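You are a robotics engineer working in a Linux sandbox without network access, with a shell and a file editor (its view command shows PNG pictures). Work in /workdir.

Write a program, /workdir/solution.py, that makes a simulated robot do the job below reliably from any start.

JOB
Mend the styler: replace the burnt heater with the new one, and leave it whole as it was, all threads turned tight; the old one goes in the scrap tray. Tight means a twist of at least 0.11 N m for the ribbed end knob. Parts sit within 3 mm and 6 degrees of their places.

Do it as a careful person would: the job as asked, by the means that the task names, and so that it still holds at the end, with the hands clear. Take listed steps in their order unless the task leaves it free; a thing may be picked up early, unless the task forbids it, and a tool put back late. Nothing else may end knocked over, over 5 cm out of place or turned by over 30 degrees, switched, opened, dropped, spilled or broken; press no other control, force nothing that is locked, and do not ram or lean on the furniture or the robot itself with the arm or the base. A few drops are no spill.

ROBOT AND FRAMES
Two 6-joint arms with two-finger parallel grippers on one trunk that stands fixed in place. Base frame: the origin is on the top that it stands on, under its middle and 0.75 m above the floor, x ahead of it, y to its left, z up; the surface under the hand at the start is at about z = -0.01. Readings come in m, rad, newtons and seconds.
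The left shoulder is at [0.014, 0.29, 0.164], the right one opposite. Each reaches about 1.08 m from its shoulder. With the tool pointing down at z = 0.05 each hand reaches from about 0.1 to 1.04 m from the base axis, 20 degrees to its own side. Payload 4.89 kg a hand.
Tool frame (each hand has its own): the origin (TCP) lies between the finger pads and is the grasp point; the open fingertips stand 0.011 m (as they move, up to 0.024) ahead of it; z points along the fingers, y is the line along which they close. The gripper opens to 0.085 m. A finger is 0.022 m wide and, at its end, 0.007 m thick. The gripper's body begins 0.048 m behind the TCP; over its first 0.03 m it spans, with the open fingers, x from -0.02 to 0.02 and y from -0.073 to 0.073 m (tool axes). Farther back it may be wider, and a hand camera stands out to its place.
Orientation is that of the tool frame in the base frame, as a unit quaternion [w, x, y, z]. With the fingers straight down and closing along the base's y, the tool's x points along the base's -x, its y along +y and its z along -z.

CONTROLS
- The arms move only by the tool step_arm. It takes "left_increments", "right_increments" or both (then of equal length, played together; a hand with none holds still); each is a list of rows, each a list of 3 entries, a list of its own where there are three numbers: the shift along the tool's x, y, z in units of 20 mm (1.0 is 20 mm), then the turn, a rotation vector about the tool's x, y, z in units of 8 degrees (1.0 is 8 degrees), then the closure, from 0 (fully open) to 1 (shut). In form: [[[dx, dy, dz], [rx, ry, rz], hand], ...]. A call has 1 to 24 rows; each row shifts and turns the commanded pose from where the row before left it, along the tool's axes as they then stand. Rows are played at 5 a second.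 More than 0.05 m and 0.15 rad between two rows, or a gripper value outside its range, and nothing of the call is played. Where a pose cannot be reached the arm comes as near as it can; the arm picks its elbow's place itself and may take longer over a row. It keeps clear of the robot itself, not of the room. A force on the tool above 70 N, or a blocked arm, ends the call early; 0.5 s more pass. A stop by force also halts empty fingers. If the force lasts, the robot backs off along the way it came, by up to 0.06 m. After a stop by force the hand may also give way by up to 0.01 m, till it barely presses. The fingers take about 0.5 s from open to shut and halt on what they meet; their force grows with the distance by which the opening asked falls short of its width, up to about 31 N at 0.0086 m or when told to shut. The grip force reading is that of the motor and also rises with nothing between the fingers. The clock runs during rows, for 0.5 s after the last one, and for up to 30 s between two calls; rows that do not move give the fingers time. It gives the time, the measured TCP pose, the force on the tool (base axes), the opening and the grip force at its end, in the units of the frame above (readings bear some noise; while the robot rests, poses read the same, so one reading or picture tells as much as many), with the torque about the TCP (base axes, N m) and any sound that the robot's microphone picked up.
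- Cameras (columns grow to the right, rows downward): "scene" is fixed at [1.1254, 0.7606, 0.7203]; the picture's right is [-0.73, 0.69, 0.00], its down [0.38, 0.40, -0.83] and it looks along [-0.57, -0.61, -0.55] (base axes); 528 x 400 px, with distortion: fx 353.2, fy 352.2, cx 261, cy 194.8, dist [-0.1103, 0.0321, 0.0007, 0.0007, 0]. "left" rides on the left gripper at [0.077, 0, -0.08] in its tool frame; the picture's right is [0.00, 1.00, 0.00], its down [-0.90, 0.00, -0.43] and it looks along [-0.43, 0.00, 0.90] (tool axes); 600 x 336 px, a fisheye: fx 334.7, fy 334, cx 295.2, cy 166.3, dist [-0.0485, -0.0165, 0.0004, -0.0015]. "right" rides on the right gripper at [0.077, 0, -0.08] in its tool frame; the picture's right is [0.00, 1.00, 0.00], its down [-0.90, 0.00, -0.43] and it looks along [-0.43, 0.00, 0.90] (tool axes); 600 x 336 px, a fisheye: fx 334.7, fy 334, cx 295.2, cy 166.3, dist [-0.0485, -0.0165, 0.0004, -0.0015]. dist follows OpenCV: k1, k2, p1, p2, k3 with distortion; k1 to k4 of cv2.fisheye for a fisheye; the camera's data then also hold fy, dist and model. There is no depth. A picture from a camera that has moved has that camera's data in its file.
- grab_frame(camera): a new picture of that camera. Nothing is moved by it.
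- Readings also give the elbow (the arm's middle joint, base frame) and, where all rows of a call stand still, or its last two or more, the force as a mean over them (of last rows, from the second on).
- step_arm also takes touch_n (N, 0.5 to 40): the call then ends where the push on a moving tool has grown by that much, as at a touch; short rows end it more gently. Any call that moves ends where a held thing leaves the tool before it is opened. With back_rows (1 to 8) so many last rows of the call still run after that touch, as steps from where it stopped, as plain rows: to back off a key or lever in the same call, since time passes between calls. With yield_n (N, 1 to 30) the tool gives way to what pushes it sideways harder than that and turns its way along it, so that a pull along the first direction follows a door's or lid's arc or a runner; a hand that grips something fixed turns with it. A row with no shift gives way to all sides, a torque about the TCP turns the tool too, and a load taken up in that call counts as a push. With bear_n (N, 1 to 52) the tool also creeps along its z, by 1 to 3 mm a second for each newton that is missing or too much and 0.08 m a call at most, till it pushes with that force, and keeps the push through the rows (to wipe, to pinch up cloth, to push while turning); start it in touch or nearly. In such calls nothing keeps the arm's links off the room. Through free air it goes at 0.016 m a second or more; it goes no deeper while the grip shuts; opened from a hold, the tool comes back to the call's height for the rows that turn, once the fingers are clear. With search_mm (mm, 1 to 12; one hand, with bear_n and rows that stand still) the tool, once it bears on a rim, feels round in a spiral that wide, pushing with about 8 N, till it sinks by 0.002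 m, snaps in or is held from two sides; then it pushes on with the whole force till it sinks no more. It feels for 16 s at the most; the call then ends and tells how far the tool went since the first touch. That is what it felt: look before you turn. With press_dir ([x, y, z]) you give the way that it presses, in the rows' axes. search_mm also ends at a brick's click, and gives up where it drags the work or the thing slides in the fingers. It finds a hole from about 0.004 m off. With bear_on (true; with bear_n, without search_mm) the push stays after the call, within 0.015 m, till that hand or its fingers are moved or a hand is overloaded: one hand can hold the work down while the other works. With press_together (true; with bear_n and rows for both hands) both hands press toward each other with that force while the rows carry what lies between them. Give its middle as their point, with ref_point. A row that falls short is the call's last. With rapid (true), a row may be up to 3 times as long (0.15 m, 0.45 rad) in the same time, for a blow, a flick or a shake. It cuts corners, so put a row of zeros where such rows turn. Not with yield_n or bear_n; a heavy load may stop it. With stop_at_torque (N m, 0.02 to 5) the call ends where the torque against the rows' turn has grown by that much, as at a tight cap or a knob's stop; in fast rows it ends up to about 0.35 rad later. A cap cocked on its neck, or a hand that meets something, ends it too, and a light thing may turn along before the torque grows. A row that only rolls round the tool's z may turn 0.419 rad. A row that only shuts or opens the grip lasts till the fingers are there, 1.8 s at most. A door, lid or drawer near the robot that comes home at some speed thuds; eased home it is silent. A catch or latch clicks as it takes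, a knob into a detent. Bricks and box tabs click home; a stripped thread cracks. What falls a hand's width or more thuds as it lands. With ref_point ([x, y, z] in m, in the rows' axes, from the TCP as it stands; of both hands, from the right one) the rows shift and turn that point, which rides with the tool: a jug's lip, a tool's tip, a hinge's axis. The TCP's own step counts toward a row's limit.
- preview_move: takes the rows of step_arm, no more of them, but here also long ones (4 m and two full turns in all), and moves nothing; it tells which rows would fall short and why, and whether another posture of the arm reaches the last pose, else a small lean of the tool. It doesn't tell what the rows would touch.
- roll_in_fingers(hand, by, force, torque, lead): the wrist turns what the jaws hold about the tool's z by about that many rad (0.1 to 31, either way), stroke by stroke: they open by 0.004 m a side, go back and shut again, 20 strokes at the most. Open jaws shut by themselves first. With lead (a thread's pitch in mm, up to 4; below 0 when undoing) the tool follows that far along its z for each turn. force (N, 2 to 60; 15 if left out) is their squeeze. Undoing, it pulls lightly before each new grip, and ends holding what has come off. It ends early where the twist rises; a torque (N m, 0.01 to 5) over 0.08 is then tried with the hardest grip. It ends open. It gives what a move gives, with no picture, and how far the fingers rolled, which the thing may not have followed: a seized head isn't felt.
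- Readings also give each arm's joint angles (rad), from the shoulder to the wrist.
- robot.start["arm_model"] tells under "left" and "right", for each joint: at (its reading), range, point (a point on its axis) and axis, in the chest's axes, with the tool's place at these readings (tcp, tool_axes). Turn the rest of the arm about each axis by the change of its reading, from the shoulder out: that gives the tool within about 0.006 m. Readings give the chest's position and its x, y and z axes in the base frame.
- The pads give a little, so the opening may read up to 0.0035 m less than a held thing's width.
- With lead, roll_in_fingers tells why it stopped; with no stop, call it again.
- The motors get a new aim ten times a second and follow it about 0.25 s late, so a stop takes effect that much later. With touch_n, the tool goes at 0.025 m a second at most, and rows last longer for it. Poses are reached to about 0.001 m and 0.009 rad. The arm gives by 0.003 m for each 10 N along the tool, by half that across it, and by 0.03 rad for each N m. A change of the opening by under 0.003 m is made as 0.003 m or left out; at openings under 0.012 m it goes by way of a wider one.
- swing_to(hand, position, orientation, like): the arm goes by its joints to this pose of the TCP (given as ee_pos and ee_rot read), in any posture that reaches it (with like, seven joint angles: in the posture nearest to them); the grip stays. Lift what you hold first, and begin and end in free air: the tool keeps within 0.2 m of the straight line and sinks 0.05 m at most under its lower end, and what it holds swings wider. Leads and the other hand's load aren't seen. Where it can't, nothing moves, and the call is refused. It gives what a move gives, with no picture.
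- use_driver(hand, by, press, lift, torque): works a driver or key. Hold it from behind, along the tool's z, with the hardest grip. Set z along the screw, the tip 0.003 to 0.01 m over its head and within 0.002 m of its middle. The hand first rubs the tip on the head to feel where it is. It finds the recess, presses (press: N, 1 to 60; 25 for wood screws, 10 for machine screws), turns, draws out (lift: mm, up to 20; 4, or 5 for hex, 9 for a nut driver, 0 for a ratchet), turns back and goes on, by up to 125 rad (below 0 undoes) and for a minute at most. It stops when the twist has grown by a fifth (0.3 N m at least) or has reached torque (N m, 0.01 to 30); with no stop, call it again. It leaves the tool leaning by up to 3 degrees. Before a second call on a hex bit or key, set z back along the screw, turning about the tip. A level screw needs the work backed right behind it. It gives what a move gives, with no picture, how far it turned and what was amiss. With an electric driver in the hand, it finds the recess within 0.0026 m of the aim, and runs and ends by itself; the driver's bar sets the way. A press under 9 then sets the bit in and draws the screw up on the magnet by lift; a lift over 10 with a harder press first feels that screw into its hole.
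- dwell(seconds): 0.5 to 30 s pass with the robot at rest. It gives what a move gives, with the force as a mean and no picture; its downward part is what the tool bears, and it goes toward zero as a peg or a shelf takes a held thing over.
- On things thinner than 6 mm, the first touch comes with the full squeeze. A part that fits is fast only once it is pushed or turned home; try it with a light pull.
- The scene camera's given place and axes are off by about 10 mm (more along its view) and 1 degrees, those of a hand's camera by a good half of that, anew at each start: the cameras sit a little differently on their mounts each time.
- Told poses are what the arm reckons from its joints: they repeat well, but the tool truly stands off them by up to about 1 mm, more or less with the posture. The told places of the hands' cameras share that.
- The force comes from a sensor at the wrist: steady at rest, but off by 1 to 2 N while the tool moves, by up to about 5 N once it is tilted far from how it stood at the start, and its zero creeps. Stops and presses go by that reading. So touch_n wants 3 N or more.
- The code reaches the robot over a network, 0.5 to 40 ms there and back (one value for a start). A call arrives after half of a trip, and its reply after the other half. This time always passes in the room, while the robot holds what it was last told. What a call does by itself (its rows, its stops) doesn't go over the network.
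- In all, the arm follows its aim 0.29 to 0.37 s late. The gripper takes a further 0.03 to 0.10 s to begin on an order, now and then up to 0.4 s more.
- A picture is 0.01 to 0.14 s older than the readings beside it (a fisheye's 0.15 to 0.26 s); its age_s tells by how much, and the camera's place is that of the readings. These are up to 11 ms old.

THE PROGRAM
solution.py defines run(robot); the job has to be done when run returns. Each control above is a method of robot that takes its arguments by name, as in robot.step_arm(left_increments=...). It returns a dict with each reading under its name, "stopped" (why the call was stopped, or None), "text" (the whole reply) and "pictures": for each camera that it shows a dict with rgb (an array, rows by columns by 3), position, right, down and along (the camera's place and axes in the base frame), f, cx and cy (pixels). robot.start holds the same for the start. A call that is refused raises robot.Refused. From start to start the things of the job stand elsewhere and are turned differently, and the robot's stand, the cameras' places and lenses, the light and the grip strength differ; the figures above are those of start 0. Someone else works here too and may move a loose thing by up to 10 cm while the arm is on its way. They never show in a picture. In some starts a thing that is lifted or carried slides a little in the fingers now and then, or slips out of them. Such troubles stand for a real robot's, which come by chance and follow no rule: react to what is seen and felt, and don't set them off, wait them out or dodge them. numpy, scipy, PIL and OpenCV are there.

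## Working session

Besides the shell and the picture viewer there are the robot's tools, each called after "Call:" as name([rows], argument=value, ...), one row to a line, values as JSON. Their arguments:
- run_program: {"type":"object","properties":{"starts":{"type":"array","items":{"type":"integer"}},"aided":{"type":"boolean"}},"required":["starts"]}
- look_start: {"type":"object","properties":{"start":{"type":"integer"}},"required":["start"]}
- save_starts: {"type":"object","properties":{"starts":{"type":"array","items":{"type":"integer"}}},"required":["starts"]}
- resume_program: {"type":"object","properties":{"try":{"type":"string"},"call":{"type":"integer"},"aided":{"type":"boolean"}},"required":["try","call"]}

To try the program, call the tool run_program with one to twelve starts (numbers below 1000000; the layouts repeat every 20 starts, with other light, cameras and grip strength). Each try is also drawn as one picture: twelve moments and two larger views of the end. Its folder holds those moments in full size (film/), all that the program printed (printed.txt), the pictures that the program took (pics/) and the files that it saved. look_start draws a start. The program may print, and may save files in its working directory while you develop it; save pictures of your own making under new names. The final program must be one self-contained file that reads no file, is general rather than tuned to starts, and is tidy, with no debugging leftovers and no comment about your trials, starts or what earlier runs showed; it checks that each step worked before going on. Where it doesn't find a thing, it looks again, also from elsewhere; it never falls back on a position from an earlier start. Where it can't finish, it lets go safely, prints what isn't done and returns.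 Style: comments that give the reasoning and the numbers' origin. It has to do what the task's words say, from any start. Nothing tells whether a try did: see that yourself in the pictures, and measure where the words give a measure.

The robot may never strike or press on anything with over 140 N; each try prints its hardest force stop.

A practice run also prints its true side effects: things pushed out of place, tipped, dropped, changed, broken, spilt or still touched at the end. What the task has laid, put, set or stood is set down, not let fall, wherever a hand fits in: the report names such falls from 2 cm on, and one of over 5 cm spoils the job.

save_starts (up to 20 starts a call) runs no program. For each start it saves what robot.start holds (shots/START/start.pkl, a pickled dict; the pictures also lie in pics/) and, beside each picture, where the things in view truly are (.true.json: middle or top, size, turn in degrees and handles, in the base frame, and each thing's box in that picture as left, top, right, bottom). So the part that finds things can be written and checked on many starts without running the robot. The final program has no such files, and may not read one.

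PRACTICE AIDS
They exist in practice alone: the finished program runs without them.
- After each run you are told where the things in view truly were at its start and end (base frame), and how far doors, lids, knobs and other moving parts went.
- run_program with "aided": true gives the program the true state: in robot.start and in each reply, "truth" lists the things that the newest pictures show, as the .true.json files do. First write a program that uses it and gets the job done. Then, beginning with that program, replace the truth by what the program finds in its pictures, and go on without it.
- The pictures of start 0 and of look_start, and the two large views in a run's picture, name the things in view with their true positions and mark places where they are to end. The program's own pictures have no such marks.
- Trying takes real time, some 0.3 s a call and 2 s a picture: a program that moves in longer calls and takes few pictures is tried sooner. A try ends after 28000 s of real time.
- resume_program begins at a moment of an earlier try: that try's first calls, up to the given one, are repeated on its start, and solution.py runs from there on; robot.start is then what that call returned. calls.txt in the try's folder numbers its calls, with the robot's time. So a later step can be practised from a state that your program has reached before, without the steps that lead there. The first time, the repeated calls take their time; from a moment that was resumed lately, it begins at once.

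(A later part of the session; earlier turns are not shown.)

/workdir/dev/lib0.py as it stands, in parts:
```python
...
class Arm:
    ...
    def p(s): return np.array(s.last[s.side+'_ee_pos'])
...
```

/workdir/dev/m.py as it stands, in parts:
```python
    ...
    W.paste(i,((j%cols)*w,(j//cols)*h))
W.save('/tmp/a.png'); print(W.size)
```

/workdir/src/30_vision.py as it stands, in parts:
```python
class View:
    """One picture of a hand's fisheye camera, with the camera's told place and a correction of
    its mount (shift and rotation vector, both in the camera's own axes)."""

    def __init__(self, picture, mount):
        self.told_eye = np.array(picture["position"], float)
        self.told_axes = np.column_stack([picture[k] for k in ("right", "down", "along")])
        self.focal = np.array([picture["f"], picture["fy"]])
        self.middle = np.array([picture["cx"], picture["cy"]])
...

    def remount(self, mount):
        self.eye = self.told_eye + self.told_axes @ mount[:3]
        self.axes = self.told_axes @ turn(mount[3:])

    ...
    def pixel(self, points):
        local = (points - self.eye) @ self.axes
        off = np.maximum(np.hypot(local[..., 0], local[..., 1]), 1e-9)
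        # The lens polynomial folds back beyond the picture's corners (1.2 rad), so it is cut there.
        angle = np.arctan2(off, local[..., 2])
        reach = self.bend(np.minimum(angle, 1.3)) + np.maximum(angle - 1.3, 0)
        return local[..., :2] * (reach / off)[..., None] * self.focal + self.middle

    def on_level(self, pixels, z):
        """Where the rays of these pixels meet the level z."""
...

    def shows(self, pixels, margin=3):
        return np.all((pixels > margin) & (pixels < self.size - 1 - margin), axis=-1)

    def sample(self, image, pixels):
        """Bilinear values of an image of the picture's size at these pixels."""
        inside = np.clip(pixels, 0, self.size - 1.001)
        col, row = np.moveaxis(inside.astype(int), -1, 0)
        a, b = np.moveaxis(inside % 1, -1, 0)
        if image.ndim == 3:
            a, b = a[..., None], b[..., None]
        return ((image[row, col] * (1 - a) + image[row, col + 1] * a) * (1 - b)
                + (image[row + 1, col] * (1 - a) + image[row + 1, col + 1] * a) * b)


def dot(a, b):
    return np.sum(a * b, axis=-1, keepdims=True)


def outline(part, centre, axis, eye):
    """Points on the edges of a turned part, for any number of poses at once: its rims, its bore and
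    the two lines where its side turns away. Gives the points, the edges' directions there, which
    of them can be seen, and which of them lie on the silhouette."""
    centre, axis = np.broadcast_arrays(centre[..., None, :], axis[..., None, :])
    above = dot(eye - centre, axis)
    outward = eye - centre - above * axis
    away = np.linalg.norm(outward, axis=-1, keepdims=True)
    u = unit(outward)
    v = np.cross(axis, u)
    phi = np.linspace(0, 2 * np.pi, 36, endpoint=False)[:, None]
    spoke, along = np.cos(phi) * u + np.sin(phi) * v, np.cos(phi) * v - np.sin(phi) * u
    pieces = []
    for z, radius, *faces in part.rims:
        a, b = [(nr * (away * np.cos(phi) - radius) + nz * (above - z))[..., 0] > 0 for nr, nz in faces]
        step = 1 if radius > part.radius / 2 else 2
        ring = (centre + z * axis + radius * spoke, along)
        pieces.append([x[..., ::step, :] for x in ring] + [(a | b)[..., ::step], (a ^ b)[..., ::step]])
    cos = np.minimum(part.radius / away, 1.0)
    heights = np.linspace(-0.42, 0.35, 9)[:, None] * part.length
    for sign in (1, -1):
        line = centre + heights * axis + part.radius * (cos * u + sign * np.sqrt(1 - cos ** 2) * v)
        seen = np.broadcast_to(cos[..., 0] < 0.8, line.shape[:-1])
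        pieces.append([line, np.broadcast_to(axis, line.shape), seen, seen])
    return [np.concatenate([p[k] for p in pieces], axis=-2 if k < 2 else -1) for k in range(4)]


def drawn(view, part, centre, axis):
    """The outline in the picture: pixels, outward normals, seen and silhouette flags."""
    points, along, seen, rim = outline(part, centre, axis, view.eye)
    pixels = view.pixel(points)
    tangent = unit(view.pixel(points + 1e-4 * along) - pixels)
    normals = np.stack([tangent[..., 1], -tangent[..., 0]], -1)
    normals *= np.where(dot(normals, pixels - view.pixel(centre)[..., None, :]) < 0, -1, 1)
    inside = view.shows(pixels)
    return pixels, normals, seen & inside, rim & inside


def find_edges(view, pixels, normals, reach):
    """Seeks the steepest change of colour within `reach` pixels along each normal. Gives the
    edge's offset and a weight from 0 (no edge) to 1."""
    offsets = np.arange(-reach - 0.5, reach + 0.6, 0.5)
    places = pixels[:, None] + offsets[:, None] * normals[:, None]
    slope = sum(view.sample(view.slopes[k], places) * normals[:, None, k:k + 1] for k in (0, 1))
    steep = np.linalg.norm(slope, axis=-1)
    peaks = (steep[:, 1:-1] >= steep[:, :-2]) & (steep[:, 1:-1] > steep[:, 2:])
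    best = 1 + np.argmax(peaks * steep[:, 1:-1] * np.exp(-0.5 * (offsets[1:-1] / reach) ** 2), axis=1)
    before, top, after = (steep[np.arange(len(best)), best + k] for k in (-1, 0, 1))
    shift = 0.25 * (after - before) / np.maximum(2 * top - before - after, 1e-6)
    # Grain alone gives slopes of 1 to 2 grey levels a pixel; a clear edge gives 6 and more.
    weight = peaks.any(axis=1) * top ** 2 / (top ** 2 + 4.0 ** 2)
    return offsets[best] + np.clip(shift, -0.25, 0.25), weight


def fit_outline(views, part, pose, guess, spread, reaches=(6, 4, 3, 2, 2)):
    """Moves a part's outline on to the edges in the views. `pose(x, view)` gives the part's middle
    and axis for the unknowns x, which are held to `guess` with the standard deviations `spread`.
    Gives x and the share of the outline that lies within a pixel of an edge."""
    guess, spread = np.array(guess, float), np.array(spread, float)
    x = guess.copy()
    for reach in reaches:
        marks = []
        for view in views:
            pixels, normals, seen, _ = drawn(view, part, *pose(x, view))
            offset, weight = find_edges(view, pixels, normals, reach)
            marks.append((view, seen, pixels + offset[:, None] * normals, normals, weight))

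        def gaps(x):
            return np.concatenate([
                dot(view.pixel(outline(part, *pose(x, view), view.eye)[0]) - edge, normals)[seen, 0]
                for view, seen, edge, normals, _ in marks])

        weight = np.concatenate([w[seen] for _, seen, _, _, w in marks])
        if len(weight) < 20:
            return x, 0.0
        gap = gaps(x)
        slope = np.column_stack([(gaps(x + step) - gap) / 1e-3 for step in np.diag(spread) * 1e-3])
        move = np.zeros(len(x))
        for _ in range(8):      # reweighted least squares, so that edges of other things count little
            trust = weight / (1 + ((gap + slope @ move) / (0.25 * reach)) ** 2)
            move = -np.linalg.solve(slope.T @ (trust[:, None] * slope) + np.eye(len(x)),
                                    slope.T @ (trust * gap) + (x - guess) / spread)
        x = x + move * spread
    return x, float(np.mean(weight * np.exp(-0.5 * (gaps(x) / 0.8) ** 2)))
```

```bash
cd /workdir; python3 - <<'E'
import pickle,numpy as np
np.set_printoptions(suppress=True,linewidth=200,precision=4)
for i in range(20):
    s=pickle.load(open(f'shots/{i}/start.pkl','rb'))
    m=s['arm_model']['right']; p=np.array(m['point']); a=np.array(m['axis']); n=a[1]; t=np.array(m['tcp'])
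    fl=lambda v:np.linalg.norm(v-(v@n)*n)
    z=np.array(m['tool_axes'])[2]; W=p[5]+a[5]*((t-p[5])@a[5])
    print(i,p[0],s['chest position'],np.round([fl(p[3]-p[1]),fl(p[4]-p[3]),(p[3]-p[0])@n,(p[4]-p[0])@n,(p[5]-p[0])@n,np.linalg.norm(W-p[5]),np.linalg.norm(W-t)],4),s['right_ee_pos'],s['left_ee_pos'],round(s['right_joint angles'][6],2),s['right_ee_rot'])
E
grep -n "stop\|Stop" runs/007_start0/printed.txt | grep -v "stop  t" | cut -c1-260 | head -12; head -30 runs/007_start0/calls.txt | cut -c1-200
```

```text
0 [ 0.06 -0.42  0.  ] [0.0001, 0.0, 0.1641] [0.425  0.392  0.007  0.007  0.134  0.0999 0.242 ] [0.5581, -0.253, 0.3714] [0.4546, 0.1376, 0.4152] 0.07 [0.0, 0.0, 1.0, 0.0]
1 [ 0.06 -0.42  0.  ] [-0.0001, -0.0001, 0.164] [0.425 0.392 0.007 0.007 0.134 0.1   0.242] [0.5512, -0.2651, 0.353] [0.5031, 0.2485, 0.3928] 0.04 [0.0, 0.0, 1.0, 0.0]
2 [ 0.06 -0.42  0.  ] [0.0001, 0.0, 0.164] [0.4251 0.392  0.007  0.007  0.134  0.1    0.2421] [0.5288, -0.1866, 0.3794] [0.5123, 0.2287, 0.4004] 0.2 [0.0, 0.0, 1.0, 0.001]
3 [ 0.06 -0.42  0.  ] [-0.0001, 0.0, 0.1641] [0.4251 0.392  0.007  0.007  0.134  0.1    0.242 ] [0.4395, -0.1803, 0.4394] [0.5364, 0.1657, 0.388] 0.26 [0.001, 0.0, 1.0, 0.0]
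4 [ 0.06 -0.42  0.  ] [0.0001, -0.0002, 0.164] [0.425  0.3921 0.007  0.007  0.134  0.1    0.242 ] [0.5047, -0.244, 0.3565] [0.527, 0.1926, 0.3968] 0.09 [-0.001, -0.001, 1.0, 0.0]
5 [ 0.06 -0.42  0.  ] [-0.0001, -0.0001, 0.164] [0.425 0.392 0.007 0.007 0.134 0.1   0.242] [0.3592, -0.1477, 0.4483] [0.4921, 0.2691, 0.3824] 0.4 [-0.001, 0.0, 1.0, 0.001]
6 [ 0.06 -0.42  0.  ] [0.0, 0.0001, 0.1641] [0.425  0.392  0.007  0.007  0.134  0.1    0.2421] [0.5236, -0.2039, 0.3739] [0.5273, 0.1914, 0.3872] 0.17 [0.0, 0.001, 1.0, 0.0]
7 [ 0.06 -0.42  0.  ] [0.0001, -0.0, 0.1641] [0.4251 0.392  0.007  0.007  0.134  0.1    0.2421] [0.5251, -0.199, 0.3922] [0.5067, 0.2408, 0.3729] 0.18 [0.0, 0.0, 1.0, 0.0]
8 [ 0.06 -0.42  0.  ] [-0.0001, 0.0, 0.1641] [0.4251 0.3919 0.007  0.007  0.134  0.1    0.242 ] [0.5143, -0.2249, 0.4193] [0.5235, 0.2017, 0.3872] 0.13 [-0.001, -0.003, 1.0, -0.004]
9 [ 0.06 -0.42  0.  ] [-0.0001, 0.0, 0.164] [0.425  0.392  0.007  0.007  0.134  0.1    0.2421] [0.4499, -0.1509, 0.4125] [0.5029, 0.2486, 0.3991] 0.32 [0.001, 0.0, 1.0, 0.0]
10 [ 0.06 -0.42  0.  ] [0.0002, -0.0, 0.164] [0.4251 0.3921 0.007  0.007  0.134  0.0999 0.242 ] [0.5316, -0.1797, 0.3868] [0.5648, 0.2042, 0.3458] 0.21 [0.0, 0.0, 1.0, 0.0]
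11 [ 0.06 -0.42  0.  ] [-0.0001, -0.0001, 0.1639] [0.425  0.3919 0.007  0.007  0.134  0.1    0.242 ] [0.5269, -0.1925, 0.3743] [0.5212, 0.2075, 0.3973] 0.19 [0.0, 0.0, 1.0, 0.0]
12 [ 0.06 -0.42  0.  ] [-0.0, 0.0001, 0.1639] [0.425  0.392  0.007  0.007  0.134  0.1    0.2421] [0.4969, -0.2603, 0.4112] [0.53, 0.1836, 0.3801] 0.06 [-0.001, -0.001, 1.0, 0.0]
13 [ 0.06 -0.42  0.  ] [0.0, -0.0001, 0.164] [0.425  0.392  0.007  0.0069 0.134  0.1    0.2421] [0.4383, -0.1821, 0.4351] [0.4563, 0.1305, 0.4314] 0.26 [0.001, -0.001, 1.0, 0.0]
14 [ 0.06 -0.42  0.  ] [-0.0001, 0.0001, 0.1639] [0.425  0.3919 0.007  0.007  0.134  0.1    0.242 ] [0.5266, -0.194, 0.3699] [0.5112, 0.2318, 0.3859] 0.19 [0.0, 0.0, 1.0, 0.0]
15 [ 0.06 -0.42  0.  ] [-0.0002, 0.0, 0.164] [0.4251 0.392  0.007  0.007  0.134  0.0999 0.242 ] [0.4489, -0.1527, 0.4496] [0.456, 0.1318, 0.4199] 0.31 [0.0, 0.0, 1.0, 0.001]
16 [ 0.06 -0.42  0.  ] [-0.0001, -0.0001, 0.1643] [0.4251 0.392  0.007  0.007  0.134  0.1    0.2421] [0.5112, -0.2315, 0.3483] [0.5278, 0.1901, 0.3736] 0.12 [0.0, 0.0, 1.0, 0.0]
17 [ 0.06 -0.42  0.  ] [-0.0001, -0.0001, 0.1641] [0.425  0.392  0.007  0.007  0.134  0.1    0.2421] [0.443, -0.1695, 0.4461] [0.5295, 0.186, 0.3798] 0.28 [-0.001, 0.001, 1.0, 0.0]
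18 [ 0.06 -0.42  0.  ] [0.0001, -0.0, 0.1639] [0.4251 0.392  0.007  0.007  0.134  0.1    0.2421] [0.5188, -0.2142, 0.3616] [0.5075, 0.2392, 0.4241] 0.15 [0.0, 0.0, 1.0, 0.0]
19 [ 0.06 -0.42  0.  ] [-0.0, 0.0001, 0.1642] [0.4251 0.392  0.007  0.007  0.134  0.1    0.2421] [0.5088, -0.2368, 0.4164] [0.4418, 0.1736, 0.4217] 0.11 [0.0, 0.0, 1.0, 0.0]
61:go right [0.547 0.035 0.018] err [-12.    4.5   9.9] ang 21.32 F [ 0.5 -0.1  0.8] T [0.05 0.01 0.01] w 0.0255 stop stopped in row 9 (right hand): t 112.1
76:go right [ 0.567 -0.085  0.071] err [-0.3 -0.2  9.2] ang 0.49 F [0.2 0.2 1.1] T [ 0.01 -0.03  0.01] w 0.0339 stop stopped in row 7 (right hand): t 127.8
91:go right [ 0.667 -0.125  0.055] err [ 0.6 -0.3 10.7] ang 0.26 F [-0.1  0.   0.9] T [ 0.02 -0.01  0.01] w 0.0259 stop stopped in row 6 (right hand): t 143.0
106:go right [ 0.9523 -0.0127  0.0429] err [0.3 0.6 9.9] ang 0.15 F [1.3 0.5 2.2] T [-0.07  0.16  0.03] w 0.0171 stop stopped in row 7 (right hand): t 160.0
126:go right [ 0.747 -0.005  0.153] err [ 0.3 -0.1 16.5] ang 0.16 F [ 0.  -0.2  2. ] T [ 0.01 -0.04  0.  ] w 0.0171 stop stopped in row 18 (right hand) t 182.5
149:go right [ 0.747 -0.005  0.161] err [-1.   0.7  4.7] ang 0.88 F [-0.1 -0.3  1.5] T [-0.01  0.01  0.  ] w 0.0255 stop stopped in row 19 (right hand) t 252.1
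166:go right [ 0.747 -0.005  0.177] err [0.  0.2 5.2] ang 0.43 F [-0.1 -0.4  1. ] T [0.01 0.   0.01] w 0.0339 stop stopped in row 19 (right hand) t 270.2
183:go right [ 0.747 -0.005  0.199] err [ 0.6 -0.4  4.8] ang 0.49 F [0.2 0.3 1.4] T [0.04 0.01 0.01] w 0.0252 stop stopped in row 4 (right hand): t 285.7
237:spin 5.7 p [ 0.7466 -0.0051  0.199 ] err [0. 0. 0.] [0. 0. 0.] F [-0.3  0.1  0.1] T [-0.03 -0.02 -0.05] w 0.0252 q6 0.984 stopped in row 15 (right hand): the torque grew by the amount asked; the commanded pose is now the measured one 368.6
241:clock: 368.6 | right_ee_pos: [0.7466, -0.0051, 0.199] | right_ee_rot: [-0.002, 0.3, 0.954, 0.0] | right_contact_force: [-0.3, 0.1, 0.1] | right_ft_torque: [-0.03, -0.02, -0.05] | right_width: 0.0252 | right_grip_force: 31.3 | right joints allow a turn abou
1 1.9 s step_arm
2 3.6 s step_arm
3 3.6 s grab_frame
4 5.2 s step_arm
5 5.2 s grab_frame
6 6.3 s step_arm
7 6.3 s grab_frame
8 7.6 s step_arm
9 7.6 s grab_frame
10 8.9 s step_arm
11 8.9 s grab_frame
12 10.2 s step_arm
13 10.2 s grab_frame
14 13.4 s step_arm
15 13.4 s grab_frame
16 15.5 s step_arm
17 15.5 s grab_frame
18 19.6 s step_arm
19 23.7 s step_arm
20 23.7 s grab_frame
21 26.9 s step_arm
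22 26.9 s grab_frame
23 27.9 s step_arm
24 27.9 s grab_frame
25 29.5 s step_arm
26 31.7 s step_arm
27 32.8 s step_arm
28 36.3 s step_arm
29 37.4 s step_arm
30 40.9 s step_arm
```

```bash
cd /workdir; cat > src/10_basics.py <<'E'
import itertools

import cv2
import numpy as np
from scipy.optimize import least_squares
from scipy.spatial.transform import Rotation

UP = np.array([0.0, 0.0, 1.0])


class Trouble(Exception):
    """Something did not go as planned."""


class Mishap(Trouble):
    """A trouble after which the step can be tried again: a slip, a miss, an unforeseen touch."""


# ---------------------------------------------------------------------------------------------
# Geometry
# ---------------------------------------------------------------------------------------------

def dot(a, b):
    return np.sum(a * b, axis=-1, keepdims=True)


def unit(v):
    return v / np.maximum(np.linalg.norm(v, axis=-1, keepdims=True), 1e-12)


def turn(vector):
    return Rotation.from_rotvec(vector).as_matrix()


def heading(angle):
    """The level unit vector with this bearing."""
    return np.stack([np.cos(angle), np.sin(angle), np.zeros_like(angle)], -1)


def bearing(vector):
    return np.arctan2(vector[..., 1], vector[..., 0])


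def wrapped(angle, near=0.0):
    """The angle, give or take full turns, that lies nearest to `near`."""
    return (angle - near + np.pi) % (2 * np.pi) - np.pi + near


def at_height(point, z):
    return np.array([point[0], point[1], z])


def apart(a, b):
    """The level distance of points."""
    return np.hypot(a[..., 0] - b[..., 0], a[..., 1] - b[..., 1])


def grid(*values):
    """All combinations of the values, one in a row."""
    return np.array(list(itertools.product(*values)), float)


# A pose of the tool is six numbers: the TCP, the tilt from straight down as a level rotation
# vector, and the yaw. The yaw is not wrapped, so it also tells how the wrist is wound up.

def posed(position, yaw=0.0, lean=0.0):
    """The hand camera looks towards the bearing `yaw`. With a positive `lean` the fingers point
    that way too and the camera hangs low; a negative one lifts it."""
    x, y, z, yaw, lean = np.broadcast_arrays(*np.moveaxis(position, -1, 0), yaw, lean)
    return np.stack([x, y, z, lean * np.sin(yaw), -lean * np.cos(yaw), yaw], -1)


def tool_axes(pose):
    return turn(pose[..., 3:] * [1, 1, 0]) @ turn(pose[..., 3:] * UP) @ np.diag([-1.0, 1.0, -1.0])


def placing(local, target, yaw, lean=0.0):
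    """The pose that brings the point `local` of the tool frame to `target`."""
    pose = posed(target, yaw, lean)
    pose[..., :3] -= tool_axes(pose) @ local
    return pose


def raised(pose, height):
    return pose + np.array([0, 0, height, 0, 0, 0])


def between(poses, stride, twist):
    """Poses along straight legs through these, at most `stride` (m) and `twist` (rad) apart."""
    legs = []
    for a, b in zip(poses, poses[1:]):
        count = max(np.linalg.norm((b - a)[:3]) / stride, np.linalg.norm((b - a)[3:]) / twist, 1)
        legs.append(np.linspace(a, b, int(np.ceil(count)) + 1)[1:])
    return np.concatenate(legs)


E
cat > src/20_parts.py <<'E'
# ---------------------------------------------------------------------------------------------
# The styler. Sizes are those of the product and its fixtures, in m.
# ---------------------------------------------------------------------------------------------

class Part:
    """A turned part of the styler; its axis runs from its foot to its top."""

    def __init__(self, name, colour, radius, length, bores, seat, depth, chamfer=0.0):
        self.name, self.colour, self.radius, self.length = name, colour, radius, length
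        self.seat = seat        # the height of its foot over the mat, when it is mounted
        self.depth = depth      # how far down from its top the fingertips reach to hold it
        self.opening = 2 * radius + 0.022
        # Each rim: its height over the middle, its radius, and the normals (outward, upward) of
        # the two faces that meet in it.
        side, slope, top, foot, end = (1, 0), (0.75, 0.66), (0, 1), (0, -1), length / 2
        self.rims = [(-end, radius, foot, side), (end - chamfer, radius, side, slope if chamfer else top)]
        self.rims += [(end, radius - 0.85 * chamfer, slope, top)] if chamfer else []
        self.rims += [(face[1] * end, bore, face, face) for bore, face in zip(bores, (foot, top)) if bore]


# The barrel is held by its plain top band, above the bristles; the knob just short of its foot.
KNOB = Part("end knob", "red", 0.0129, 0.022, (0.0035, 0), 0.171, 0.020, chamfer=0.0036)
BARREL = Part("bristle barrel", "dark", 0.0172, 0.070, (0.0145, 0.0037), 0.101, 0.014)
SHIELD = Part("heat shield", "pale", 0.0130, 0.060, (0.0115, 0.0037), 0.101, 0.026)
OLD_HEATER = Part("burnt heater", "dark", 0.0088, 0.052, (0.0035, 0.0035), 0.101, 0.024)
NEW_HEATER = Part("new heater", "pale", 0.0088, 0.052, (0.0035, 0.0035), 0.101, 0.028)

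ROD_TIP = 0.184             # over the mat, like the other heights
STYLER_TOP = KNOB.seat + KNOB.length
PITCH, THREAD_TURNS = 0.001, 6
STAND = np.array([0.047, 0.047, 0.045])     # half its sides, and its height
TRAY = np.array([0.060, 0.050, 0.025])
TRAY_FLOOR = 0.004
MAT_THICKNESS = 0.012
TABLE_Z = -0.01             # as given for the surface under the hand


E
python3 - <<'E'
import re
s=open('/workdir/src/30_vision.py').read()
old=s[s.index('class View:'):s.index('    def remount')]
new='''# ---------------------------------------------------------------------------------------------
# Vision
# ---------------------------------------------------------------------------------------------

class View:
    """One picture of a hand's fisheye camera, with the camera's told place and a correction of
    its mount (shift and rotation vector, both in the camera's own axes)."""

    def __init__(self, picture, mount):
        self.told_eye = np.array(picture["position"], float)
        self.told_axes = np.column_stack([picture[k] for k in ("right", "down", "along")])
        self.focal = np.array([picture["f"], picture["fy"]])
        self.middle = np.array([picture["cx"], picture["cy"]])
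        self.dist = np.array(picture["dist"], float)
        self.remount(mount)
        rgb = cv2.GaussianBlur(picture["rgb"].astype(np.float32), (0, 0), 0.7)
        self.size = np.array(rgb.shape[1::-1])
        self.pixels = np.moveaxis(np.indices(rgb.shape[:2])[::-1], 0, -1)
        self.uncovered = np.ones(rgb.shape[:2], np.uint8)
        # Colours go by the logarithms of the channels' ratios, which light and shade leave alone.
        # Red over green and blue over green: mat -0.4, -0.2; wood 0.2, -0.3; tray 0.25, -1.1;
        # knob 1.1, 0.1. Pale and dark are judged against the mat's brightness in this picture.
        r, g, b = np.moveaxis(np.log(rgb + 8), -1, 0)
        green = (r - g < -0.2) & (b - g < -0.05)
        usual = np.median(g[green] if green.sum() > 2000 else g)
        self.colours = {
            "green": green,
            "wood": (r - g > 0.08) & (r - g < 0.4) & (b - g < -0.17) & (b - g > -0.7),
            "yellow": (r - g > 0) & (b - g < -0.7),
            "red": (r - g > 0.5) & (b - g > -0.3),
            "pale": (abs(r - g) < 0.2) & (b - g > -0.17) & (g > usual + 0.05),
            "dark": (r - g > -0.2) & (r - g < 0.5) & (b - g > -0.5) & (g < usual - 0.45)}
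        rgb *= 100 / np.exp(usual)
        self.slopes = dx, dy = [cv2.Sobel(rgb, -1, *order, scale=0.125) for order in ((1, 0), (0, 1))]
        self.tensor = cv2.GaussianBlur(np.dstack([dot(dx, dx), dot(dx, dy), dot(dy, dy)]), (0, 0), 1.0)

'''
s=s.replace(old,new)
old=s[s.index('    def shows'):s.index('    def sample')]
new='''    def cover(self, mask, points):
        """Clears the mask where the hull of these points shows."""
        cv2.fillConvexPoly(mask, cv2.convexHull(self.pixel(points).round().astype(np.int32)), 0)

    def shows(self, pixels):
        inside = np.all((pixels > 3) & (pixels < self.size - 4), axis=-1)
        return inside & (self.sample(self.uncovered, pixels) > 0.5)

    def share(self, colour, points):
        """The share of these points that show in a colour, of those that show at all."""
        pixels = self.pixel(points)
        shown = self.shows(pixels)
        return (self.sample(self.colours[colour], pixels) * shown).sum(-1) / np.maximum(shown.sum(-1), 1)

'''
s=s.replace(old,new)
old=s[s.index('def dot(a, b)'):s.index('def outline')]
new='''def blobs(mask, least):
    """The pixels of each patch of a mask that has at least so many, the largest first."""
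    count, labels, stats, _ = cv2.connectedComponentsWithStats(mask.astype(np.uint8))
    areas = stats[:, cv2.CC_STAT_AREA]
    return [np.argwhere(labels == k)[:, ::-1] for k in np.argsort(-areas) if k and areas[k] >= least]


def rectangle(views, colour, z):
    """The smallest rectangle on the level z round the largest patch of a colour in each view: its
    middle, its axes (the long side first, pointing away from the robot) and its half sides."""
    points = []
    for view in views:
        mask = cv2.morphologyEx(view.colours[colour].astype(np.uint8), cv2.MORPH_OPEN, np.ones((5, 5)))
        points += [view.on_level(patch[::7], z)[:, :2] for patch in blobs(mask, 400)[:1]]
    if not points:
        return None
    middle, sides, angle = cv2.minAreaRect(np.concatenate(points).astype(np.float32))
    angle = np.radians(angle + 90 * (sides[1] > sides[0]))
    return at_height(middle, z), turn(wrapped(2 * angle) / 2 * UP), np.sort(sides)[::-1] / 2


'''
s=s.replace(old,new)
s=s.replace('''    two lines where its side turns away. Gives the points, the edges' directions there, which
    of them can be seen, and which of them lie on the silhouette."""''','''    two lines where its side turns away. Gives the points, the edges' directions there, and which
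    of them face the eye."""''')
s=s.replace('''        pieces.append([x[..., ::step, :] for x in ring] + [(a | b)[..., ::step], (a ^ b)[..., ::step]])''','''        pieces.append([x[..., ::step, :] for x in ring] + [(a | b)[..., ::step]])''')
s=s.replace("line.shape), seen, seen])","line.shape), seen])").replace("for k in range(4)]","for k in range(3)]")
old=s[s.index('def drawn'):s.index('def find_edges')]
new='''def drawn(view, part, centre, axis):
    """The outline in the picture: pixels, normals, and which of them can be seen."""
    points, along, facing = outline(part, centre, axis, view.eye)
    pixels = view.pixel(points)
    tangent = unit(view.pixel(points + 1e-4 * along) - pixels)
    return pixels, np.stack([tangent[..., 1], -tangent[..., 0]], -1), facing & view.shows(pixels)


def likeness(view, part, centre, axis):
    """How well edges of the right direction run along the outline: 1 at best, and about 0 both on
    plain ground and in clutter."""
    pixels, normals, seen = drawn(view, part, centre, axis)
    xx, xy, yy = np.moveaxis(view.sample(view.tensor, pixels), -1, 0)
    x, y = np.moveaxis(normals, -1, 0)
    along = ((xx - yy) * (x * x - y * y) + 4 * xy * x * y) / (xx + yy + 4.0 ** 2)
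    return np.sum(along * seen, -1) / np.maximum(seen.sum(-1), 50)


'''
s=s.replace(old,new)
s=s.replace("pixels, normals, seen, _ = drawn","pixels, normals, seen = drawn")
s=s.replace('''    Gives x and the share of the outline that lies within a pixel of an edge."""''','''    Gives x."""''').replace("            return x, 0.0\n","            break\n").replace("    return x, float(np.mean(weight * np.exp(-0.5 * (gaps(x) / 0.8) ** 2)))","    return x")
s=s.rstrip('\n')+'''


def refined(views, part, centre, axis, spread):
    """The part's middle and axis that fit the views best. The spread (shift, then turn, in base
    axes) says how far they may stray."""
    def pose(x, _=None):
        return centre + x[:3], turn(x[3:]) @ axis

    return pose(fit_outline(views, part, pose, np.zeros(6), spread, reaches=(4, 3, 2, 2)))


def along_axis(view, part, centre, axis, low, high):
    """Finds a part that can only have slid along its axis, by `low` to `high`: in the fingers, or
    on the rod. Gives its middle, its axis and its likeness."""
    centres = centre + np.arange(low, high, 0.0007)[:, None] * axis
    centre = centres[np.argmax(likeness(view, part, centres, axis))]
    centre, axis = refined([view], part, centre, axis, [0.0005, 0.0005, 0.002, 0.01, 0.01, 0.01])
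    return centre, axis, likeness(view, part, centre, axis)


'''
open('/workdir/src/30_vision.py','w').write(s)
E
cat > src/40_arm.py <<'E'
# ---------------------------------------------------------------------------------------------
# The arm
# ---------------------------------------------------------------------------------------------

FULL_OPENING = 0.085
CAMERA, SIGHT = np.array([0.077, 0.0, -0.08]), unit(np.array([-0.43, 0.0, 0.9]))
WRIST_RANGE = 2.85          # of the last joint's 3.05 rad to either side


def fingertip(opening):
    """How far the fingertips stand ahead of the TCP: they swing on an arc, 24 mm to 11 mm."""
    return 0.024 - 9.5 * (opening / 2 - 0.006) ** 2


def finger(opening, side):
    """Corners of one finger in the tool frame, as two convex pieces: its pad and its links."""
    tip, inner = fingertip(opening), opening / 2
    pad = grid((-0.0115, 0.0115), (inner, inner + 0.008), (tip, tip - 0.04))
    links = np.r_[grid((-0.0115, 0.0115), (inner + 0.004, inner + 0.014), [tip - 0.016]),
                  grid((-0.02, 0.02), (inner + 0.002, inner + 0.036), [tip - 0.046]),
                  grid((-0.02, 0.02), (0.01, 0.073), [-0.06])]
    return pad * [1, side, 1], links * [1, side, 1]


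def hand_balls(opening):
    """The hand as balls in the tool frame (x, y, z, radius): fingers, body, flange and camera."""
    corners = np.concatenate([piece for side in (1, -1) for piece in finger(opening, side)])
    return np.r_[np.c_[corners, np.zeros(len(corners))],
                 grid([0], (-0.05, -0.025, 0, 0.025, 0.05), [-0.07], [0.025]),
                 grid([0], [0], (-0.11, -0.15, -0.19), [0.045]),
                 [[0.083, 0, -0.093, 0.027], [0.05, 0, -0.11, 0.025]]]


class Arm:
    """One arm. It is steered by increments, so the pose that it was last told is kept here."""

    def __init__(self, robot, side):
        self.robot, self.side, self.reply = robot, side, robot.start
        self.base = np.array(robot.start["arm_model"][side]["point"][0]) + robot.start["chest position"]
        self.opening = FULL_OPENING
        self.held_width = None
        self.aim = self.pose()

    def read(self, name):
        return np.array(self.reply[f"{self.side}_{name}"])

    def pose(self):
        """The measured pose."""
        w, x, y, z = self.read("ee_rot")
        axes = Rotation.from_quat([x, y, z, w]).as_matrix()
        tilt = unit(np.cross(axes[:, 2], UP)) * np.arccos(np.clip(-axes[2, 2], -1, 1))
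        joints = self.read("joint angles")
        yaw = wrapped(bearing(-turn(-tilt) @ axes[:, 0]), joints[0] - joints[-1])
        return np.r_[self.read("ee_pos"), tilt[:2], yaw]

    def neutral_yaw(self, point):
        """The first joint's angle with the wrist over this point, which is also the yaw at which
        the last joint is in the middle of its range. The wrist rides 0.134 m beside the arm."""
        return bearing(point - self.base) - np.arcsin(0.134 / np.maximum(apart(point, self.base), 0.2))

    def links(self, poses):
        """Whether the arm reaches these poses, elbow up, and balls (x, y, z, radius) that cover its
        wrist and forearm there. The lengths are those of robot.start["arm_model"]."""
        upper, fore = 0.425, 0.392
        axes = tool_axes(poses)
        wrist = poses[:, :3] - 0.242 * axes[..., 2]
        swing = self.neutral_yaw(wrist)
        across = heading(swing + np.pi / 2)
        outward = unit(np.cross(axes[..., 2], across))
        knuckle = wrist - 0.1 * outward
        end = knuckle - 0.127 * across
        span = np.linalg.norm(end - self.base, axis=-1, keepdims=True)
        way = (end - self.base) / span
        foot = (span ** 2 + upper ** 2 - fore ** 2) / (2 * span)
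        elbow = self.base + foot * way + np.sqrt(np.maximum(upper ** 2 - foot ** 2, 0)) * np.cross(way, across)
        roll = wrapped(np.arctan2(dot(outward, axes[..., 1]), -dot(outward, axes[..., 0]))[:, 0], swing - poses[:, 5])
        reached = (span[:, 0] < upper + fore - 0.008) & (span[:, 0] > 0.2) & (abs(roll) < WRIST_RANGE + 0.05)
        centres = [wrist, knuckle, (knuckle + end) / 2] + [end + k * (elbow - end) for k in (0, 0.2, 0.4, 0.6)]
        return reached, np.stack([np.c_[c, np.full(len(c), 0.062)] for c in centres], 1)

    def play(self, rows, goal, **options):
        """Plays rows of (shift, turn) that end at the pose `goal`. Tells whether they were stopped,
        which is a mishap unless the options ask for it."""
        closure = float(np.clip(1 - self.opening / FULL_OPENING, 0, 1))
        rows = [[(shift / 0.02).tolist(), (twist / np.radians(8)).tolist(), closure] for shift, twist in rows]
        for first in range(0, len(rows), 24):
            self.reply = self.robot.step_arm(**{f"{self.side}_increments": rows[first:first + 24]}, **options)
            stopped = self.reply["stopped"]
            if stopped:
                break
        # The joints stick by some 0.6 mm and 0.006 rad; a larger miss means that the aim has shifted.
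        pose = self.pose()
        slack = np.repeat([0.0006, 0.006], 3) * (not stopped and "bear_n" not in options)
        self.aim = pose + np.clip(goal - pose, -slack, slack)
        log('   play', self.side[0], len(rows), options, 'at', pose, 'miss', (pose - goal) * 1e3, 'F', self.read('contact_force'), 'T', self.read('ft_torque'), 'w', self.read('width'), 't', self.reply['clock'], (stopped or '')[:110])  # DEV
        if self.held_width and self.read("width") < self.held_width - 0.004:
            raise Mishap("the part has left the fingers")
        if not options and (stopped or np.linalg.norm((goal - pose)[:3]) > 0.006):
            raise Mishap(stopped or "the arm fell short")
        return bool(stopped)

    def move(self, *poses, stride=0.04, **options):
        path = np.r_[[self.aim], between([self.aim, *poses], stride, 0.14)]
        axes = tool_axes(path)
        rows = [(axes[k].T @ (path[k + 1] - path[k])[:3], Rotation.from_matrix(axes[k].T @ axes[k + 1]).as_rotvec())
                for k in range(len(path) - 1)]
        return self.play(rows, path[-1], **options)

    def feel(self, pose):
        """Moves until the first light touch, and tells whether there was one."""
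        return self.move(pose, stride=0.005, touch_n=3.5)

    def roll(self, angle, advance=0.0, step=0.41, **options):
        """Turns the upright tool clockwise, seen from above, and sinks by `advance` meanwhile."""
        count = int(np.ceil(abs(angle) / step)) or 1
        goal = self.aim - [0, 0, advance, 0, 0, angle]
        return self.play([(advance / count * UP, angle / count * UP)] * count, goal, **options)

    def rest(self, count=1, **options):
        self.play([(np.zeros(3), np.zeros(3))] * count, self.aim, **options)

    def weight(self):
        """The downward force on the resting tool."""
        self.rest(3)
        return -self.read("mean force")[2]

    def open(self, opening):
        self.opening, self.held_width = opening, None
        self.rest()

    def grip(self, part):
        """Shuts on a part with the full force, which takes 8.6 mm less than its width."""
        self.open(2 * part.radius - 0.012)
        width = float(self.read("width"))
        if not -0.0035 < width - 2 * part.radius < 0.004 + 0.01 * (part is BARREL):
            raise Mishap(f"the fingers did not meet the {part.name}")
        self.held_width = min(width, 2 * part.radius)

    def look(self, mount):
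        """A picture from the resting hand, with the fingers masked."""
        self.reply = self.robot.dwell(seconds=0.5)      # pictures are up to 0.26 s old
        view = View(self.robot.grab_frame(camera=self.side)["pictures"][self.side], mount)
        pose = self.pose()
        for side in (1, -1):
            for piece in finger(float(self.read("width")), side):
                view.cover(view.uncovered, pose[:3] + piece @ tool_axes(pose).T)
        return view


E
cat > dev/off.py <<'E'
# offline helpers
import pickle,glob,sys,os,re
def log(*a): pass
for f in sorted(glob.glob('/workdir/src/[1-7]*.py')): exec(open(f).read())
np.set_printoptions(suppress=True,linewidth=200,precision=3)
def oldview(f,mount):
    pic,rep,p,R=pickle.load(open(f,'rb'))
    v=View(pic,mount); v.raw=pic['rgb']; v.rep=rep; v.p=p; v.R=R
    for side in (1,-1):
        for piece in finger(rep['right_width'],side): v.cover(v.uncovered,p+piece@R.T)
    v.truth={t['name']:t for t in rep.get('truth',[])}
    return v
def paint(v,items=(),sc=2,mask=True,crop=None,text=''):
    im=cv2.resize(v.raw,None,fx=sc,fy=sc,interpolation=cv2.INTER_CUBIC)
    if mask:
        cs,_=cv2.findContours(cv2.resize(v.uncovered,None,fx=sc,fy=sc,interpolation=0),cv2.RETR_LIST,cv2.CHAIN_APPROX_NONE); cv2.drawContours(im,cs,-1,(0,255,255),1)
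    for it in items:
        if isinstance(it,np.ndarray): px=v.pixel(it)
        else:
            px,n,seen=drawn(v,*it); px=px[seen]
        for q in px: cv2.circle(im,tuple(int(round(t)) for t in (q+0.5)*sc-0.5),1,(255,0,255),-1)
    if crop is not None:
        c=np.clip(np.array(crop[0],int),crop[1],v.size-crop[1])*sc; h=crop[1]*sc; im=im[c[1]-h:c[1]+h,c[0]-h:c[0]+h].copy()
    cv2.putText(im,text,(3,12),0,0.42,(255,255,0),1)
    return im
def sheet(ims,cols,out='/tmp/a.png'):
    ims=list(ims); ims+=[np.zeros_like(ims[0])]*(-len(ims)%cols)
    cv2.imwrite(out,np.vstack([np.hstack(ims[i:i+cols]) for i in range(0,len(ims),cols)])[:,:,::-1])
E
cat > dev/t_parts.py <<'E'
exec(open('/workdir/dev/off.py').read())
M=pickle.load(open('dev/mounts009.pkl','rb'))[0]
d='runs/007_start0/'
P={'ribbed end knob':KNOB,'bristle barrel':BARREL,'heat shield':SHIELD,'burnt heater':OLD_HEATER,'new heater':NEW_HEATER}
ims=[]
off=M[6:]-[0.747,-0.005,0.184]; print(off)
for n,name in [(12,'ribbed end knob'),(14,'ribbed end knob'),(15,'bristle barrel'),(17,'bristle barrel'),(19,'bristle barrel'),(20,'heat shield'),(22,'heat shield'),(24,'heat shield'),(25,'burnt heater'),(27,'burnt heater'),(35,'new heater'),(36,'new heater'),(37,'new heater'),(39,'new heater'),(40,'heat shield'),(57,'ribbed end knob')]:
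    v=oldview(glob.glob(d+f'v{n:02d}_*.pkl')[0],M[:6]); part=P[name]
    if name not in v.truth: print(n,'no truth'); continue
    c0=np.array(v.truth[name]['centre'])
    c,a,s=along_axis(v,part,c0+off*[1,1,0],UP,-0.02,0.02)
    print(n,name,(c-c0)*1e3,np.degrees(a[:2]),round(s,2))
    S=np.array([0.747,-0.005,0.002])+off
    ims.append(paint(v,[(part,c,a),S+grid((-.047,.047),(-.047,.047),(0,.045))],crop=(v.pixel(c),100),text=f'{n} {s:.2f}'))
sheet(ims,4)
E
python3 dev/t_parts.py
```

```text
[ 0.    -0.001  0.001]Traceback (most recent call last):
  File "/workdir/dev/t_parts.py", line 8, in <module>
    v=oldview(glob.glob(d+f'v{n:02d}_*.pkl')[0],M[:6]); part=P[name]
  File "<string>", line 10, in oldview
KeyError: 'right_width'
```

View /tmp/a.png

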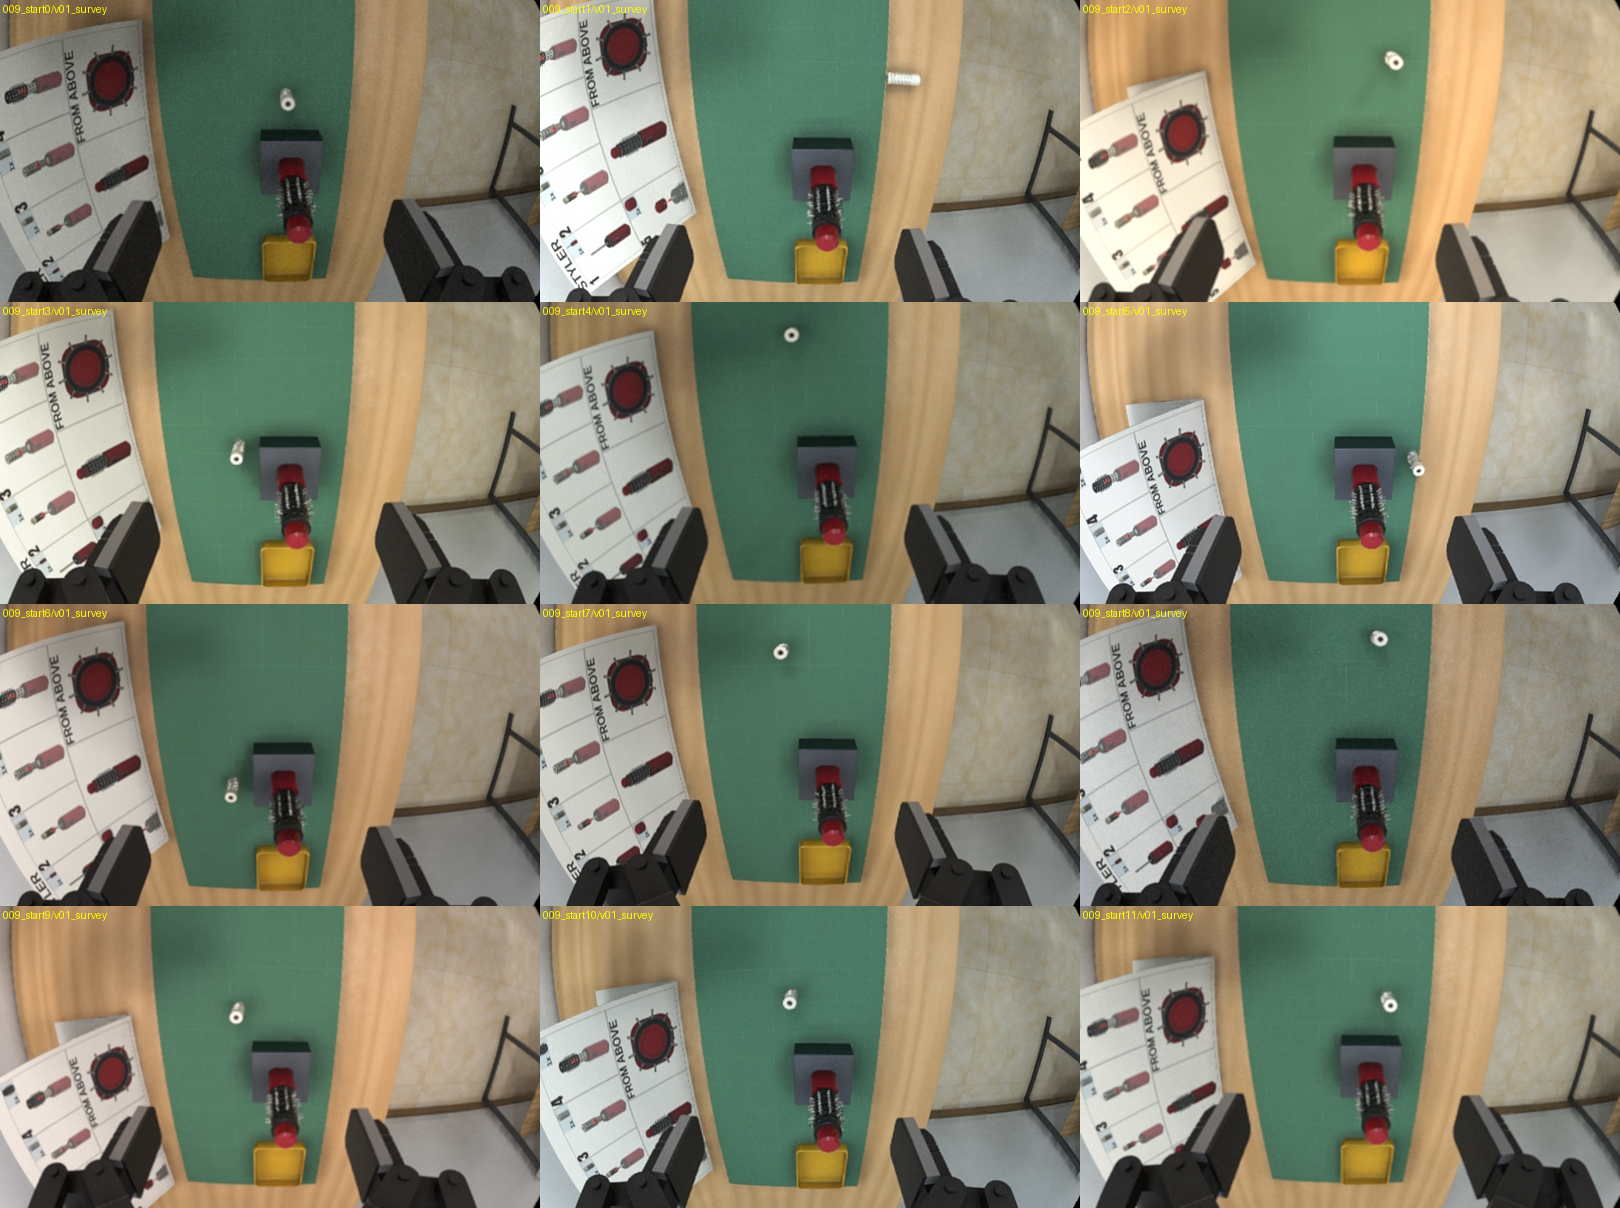

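```bash
cd /workdir; sed -i "s/def oldview(f,mount):/def oldview(f,mount,w=0.085):/; s/finger(rep\['right_width'\],side)/finger(w,side)/" dev/off.py
python3 - <<'E'
s=open('/workdir/dev/t_parts.py').read()
s=s.replace("M[:6]); part","M[:6],{12:.025,14:.047,15:.051,17:.034,19:.055,20:.047,22:.026,24:.047,25:.038,27:.0172,35:.0425,36:.0172,37:.0172,39:.038,40:.047,57:.0425}[n]); part")
open('/workdir/dev/t_parts.py','w').write(s)
E
python3 dev/t_parts.py
```

```text
[ 0.    -0.001  0.001]
12 ribbed end knob [0.772 0.039 0.303] [0.533 0.314] 0.59
14 ribbed end knob [ 0.343 -0.515  1.15 ] [0.267 0.345] 0.74
15 bristle barrel [ 0.555 -0.561 -1.832] [ 0.447 -0.163] 0.42
17 bristle barrel [ 0.238 -0.622 -1.168] [ 0.378 -0.094] 0.5
19 bristle barrel [-0.119 -0.498 -1.089] [ 0.147 -0.104] 0.59
20 heat shield [ 0.335  0.106 -0.345] [ 0.23 -0.03] 0.62
22 heat shield [ 0.423 -0.674 -0.071] [0.2  0.05] 0.75
24 heat shield [ 0.448 -0.842 -1.24 ] [0.153 0.084] 0.72
25 burnt heater [ 0.066 -0.401 -0.461] [-0.449 -0.081] 0.49
27 burnt heater [ 0.149 -0.106 -0.306] [-0.08  -0.247] 0.66
35 new heater [-0.283 -0.607 -0.396] [-0.003  0.241] 0.89
36 new heater [-0.276 -0.241  0.274] [ 0.271 -0.557] 0.7
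37 new heater [-0.353 -0.195  0.663] [-0.013  0.667] 0.7
39 new heater [-0.432 -1.169  0.575] [ 0.077 -0.062] 0.78
40 heat shield [-0.12  -1.05  -7.506] [0.321 0.203] 0.77
57 ribbed end knob [ 0.07  -0.769  0.78 ] [ 0.377 -0.251] 0.74
```

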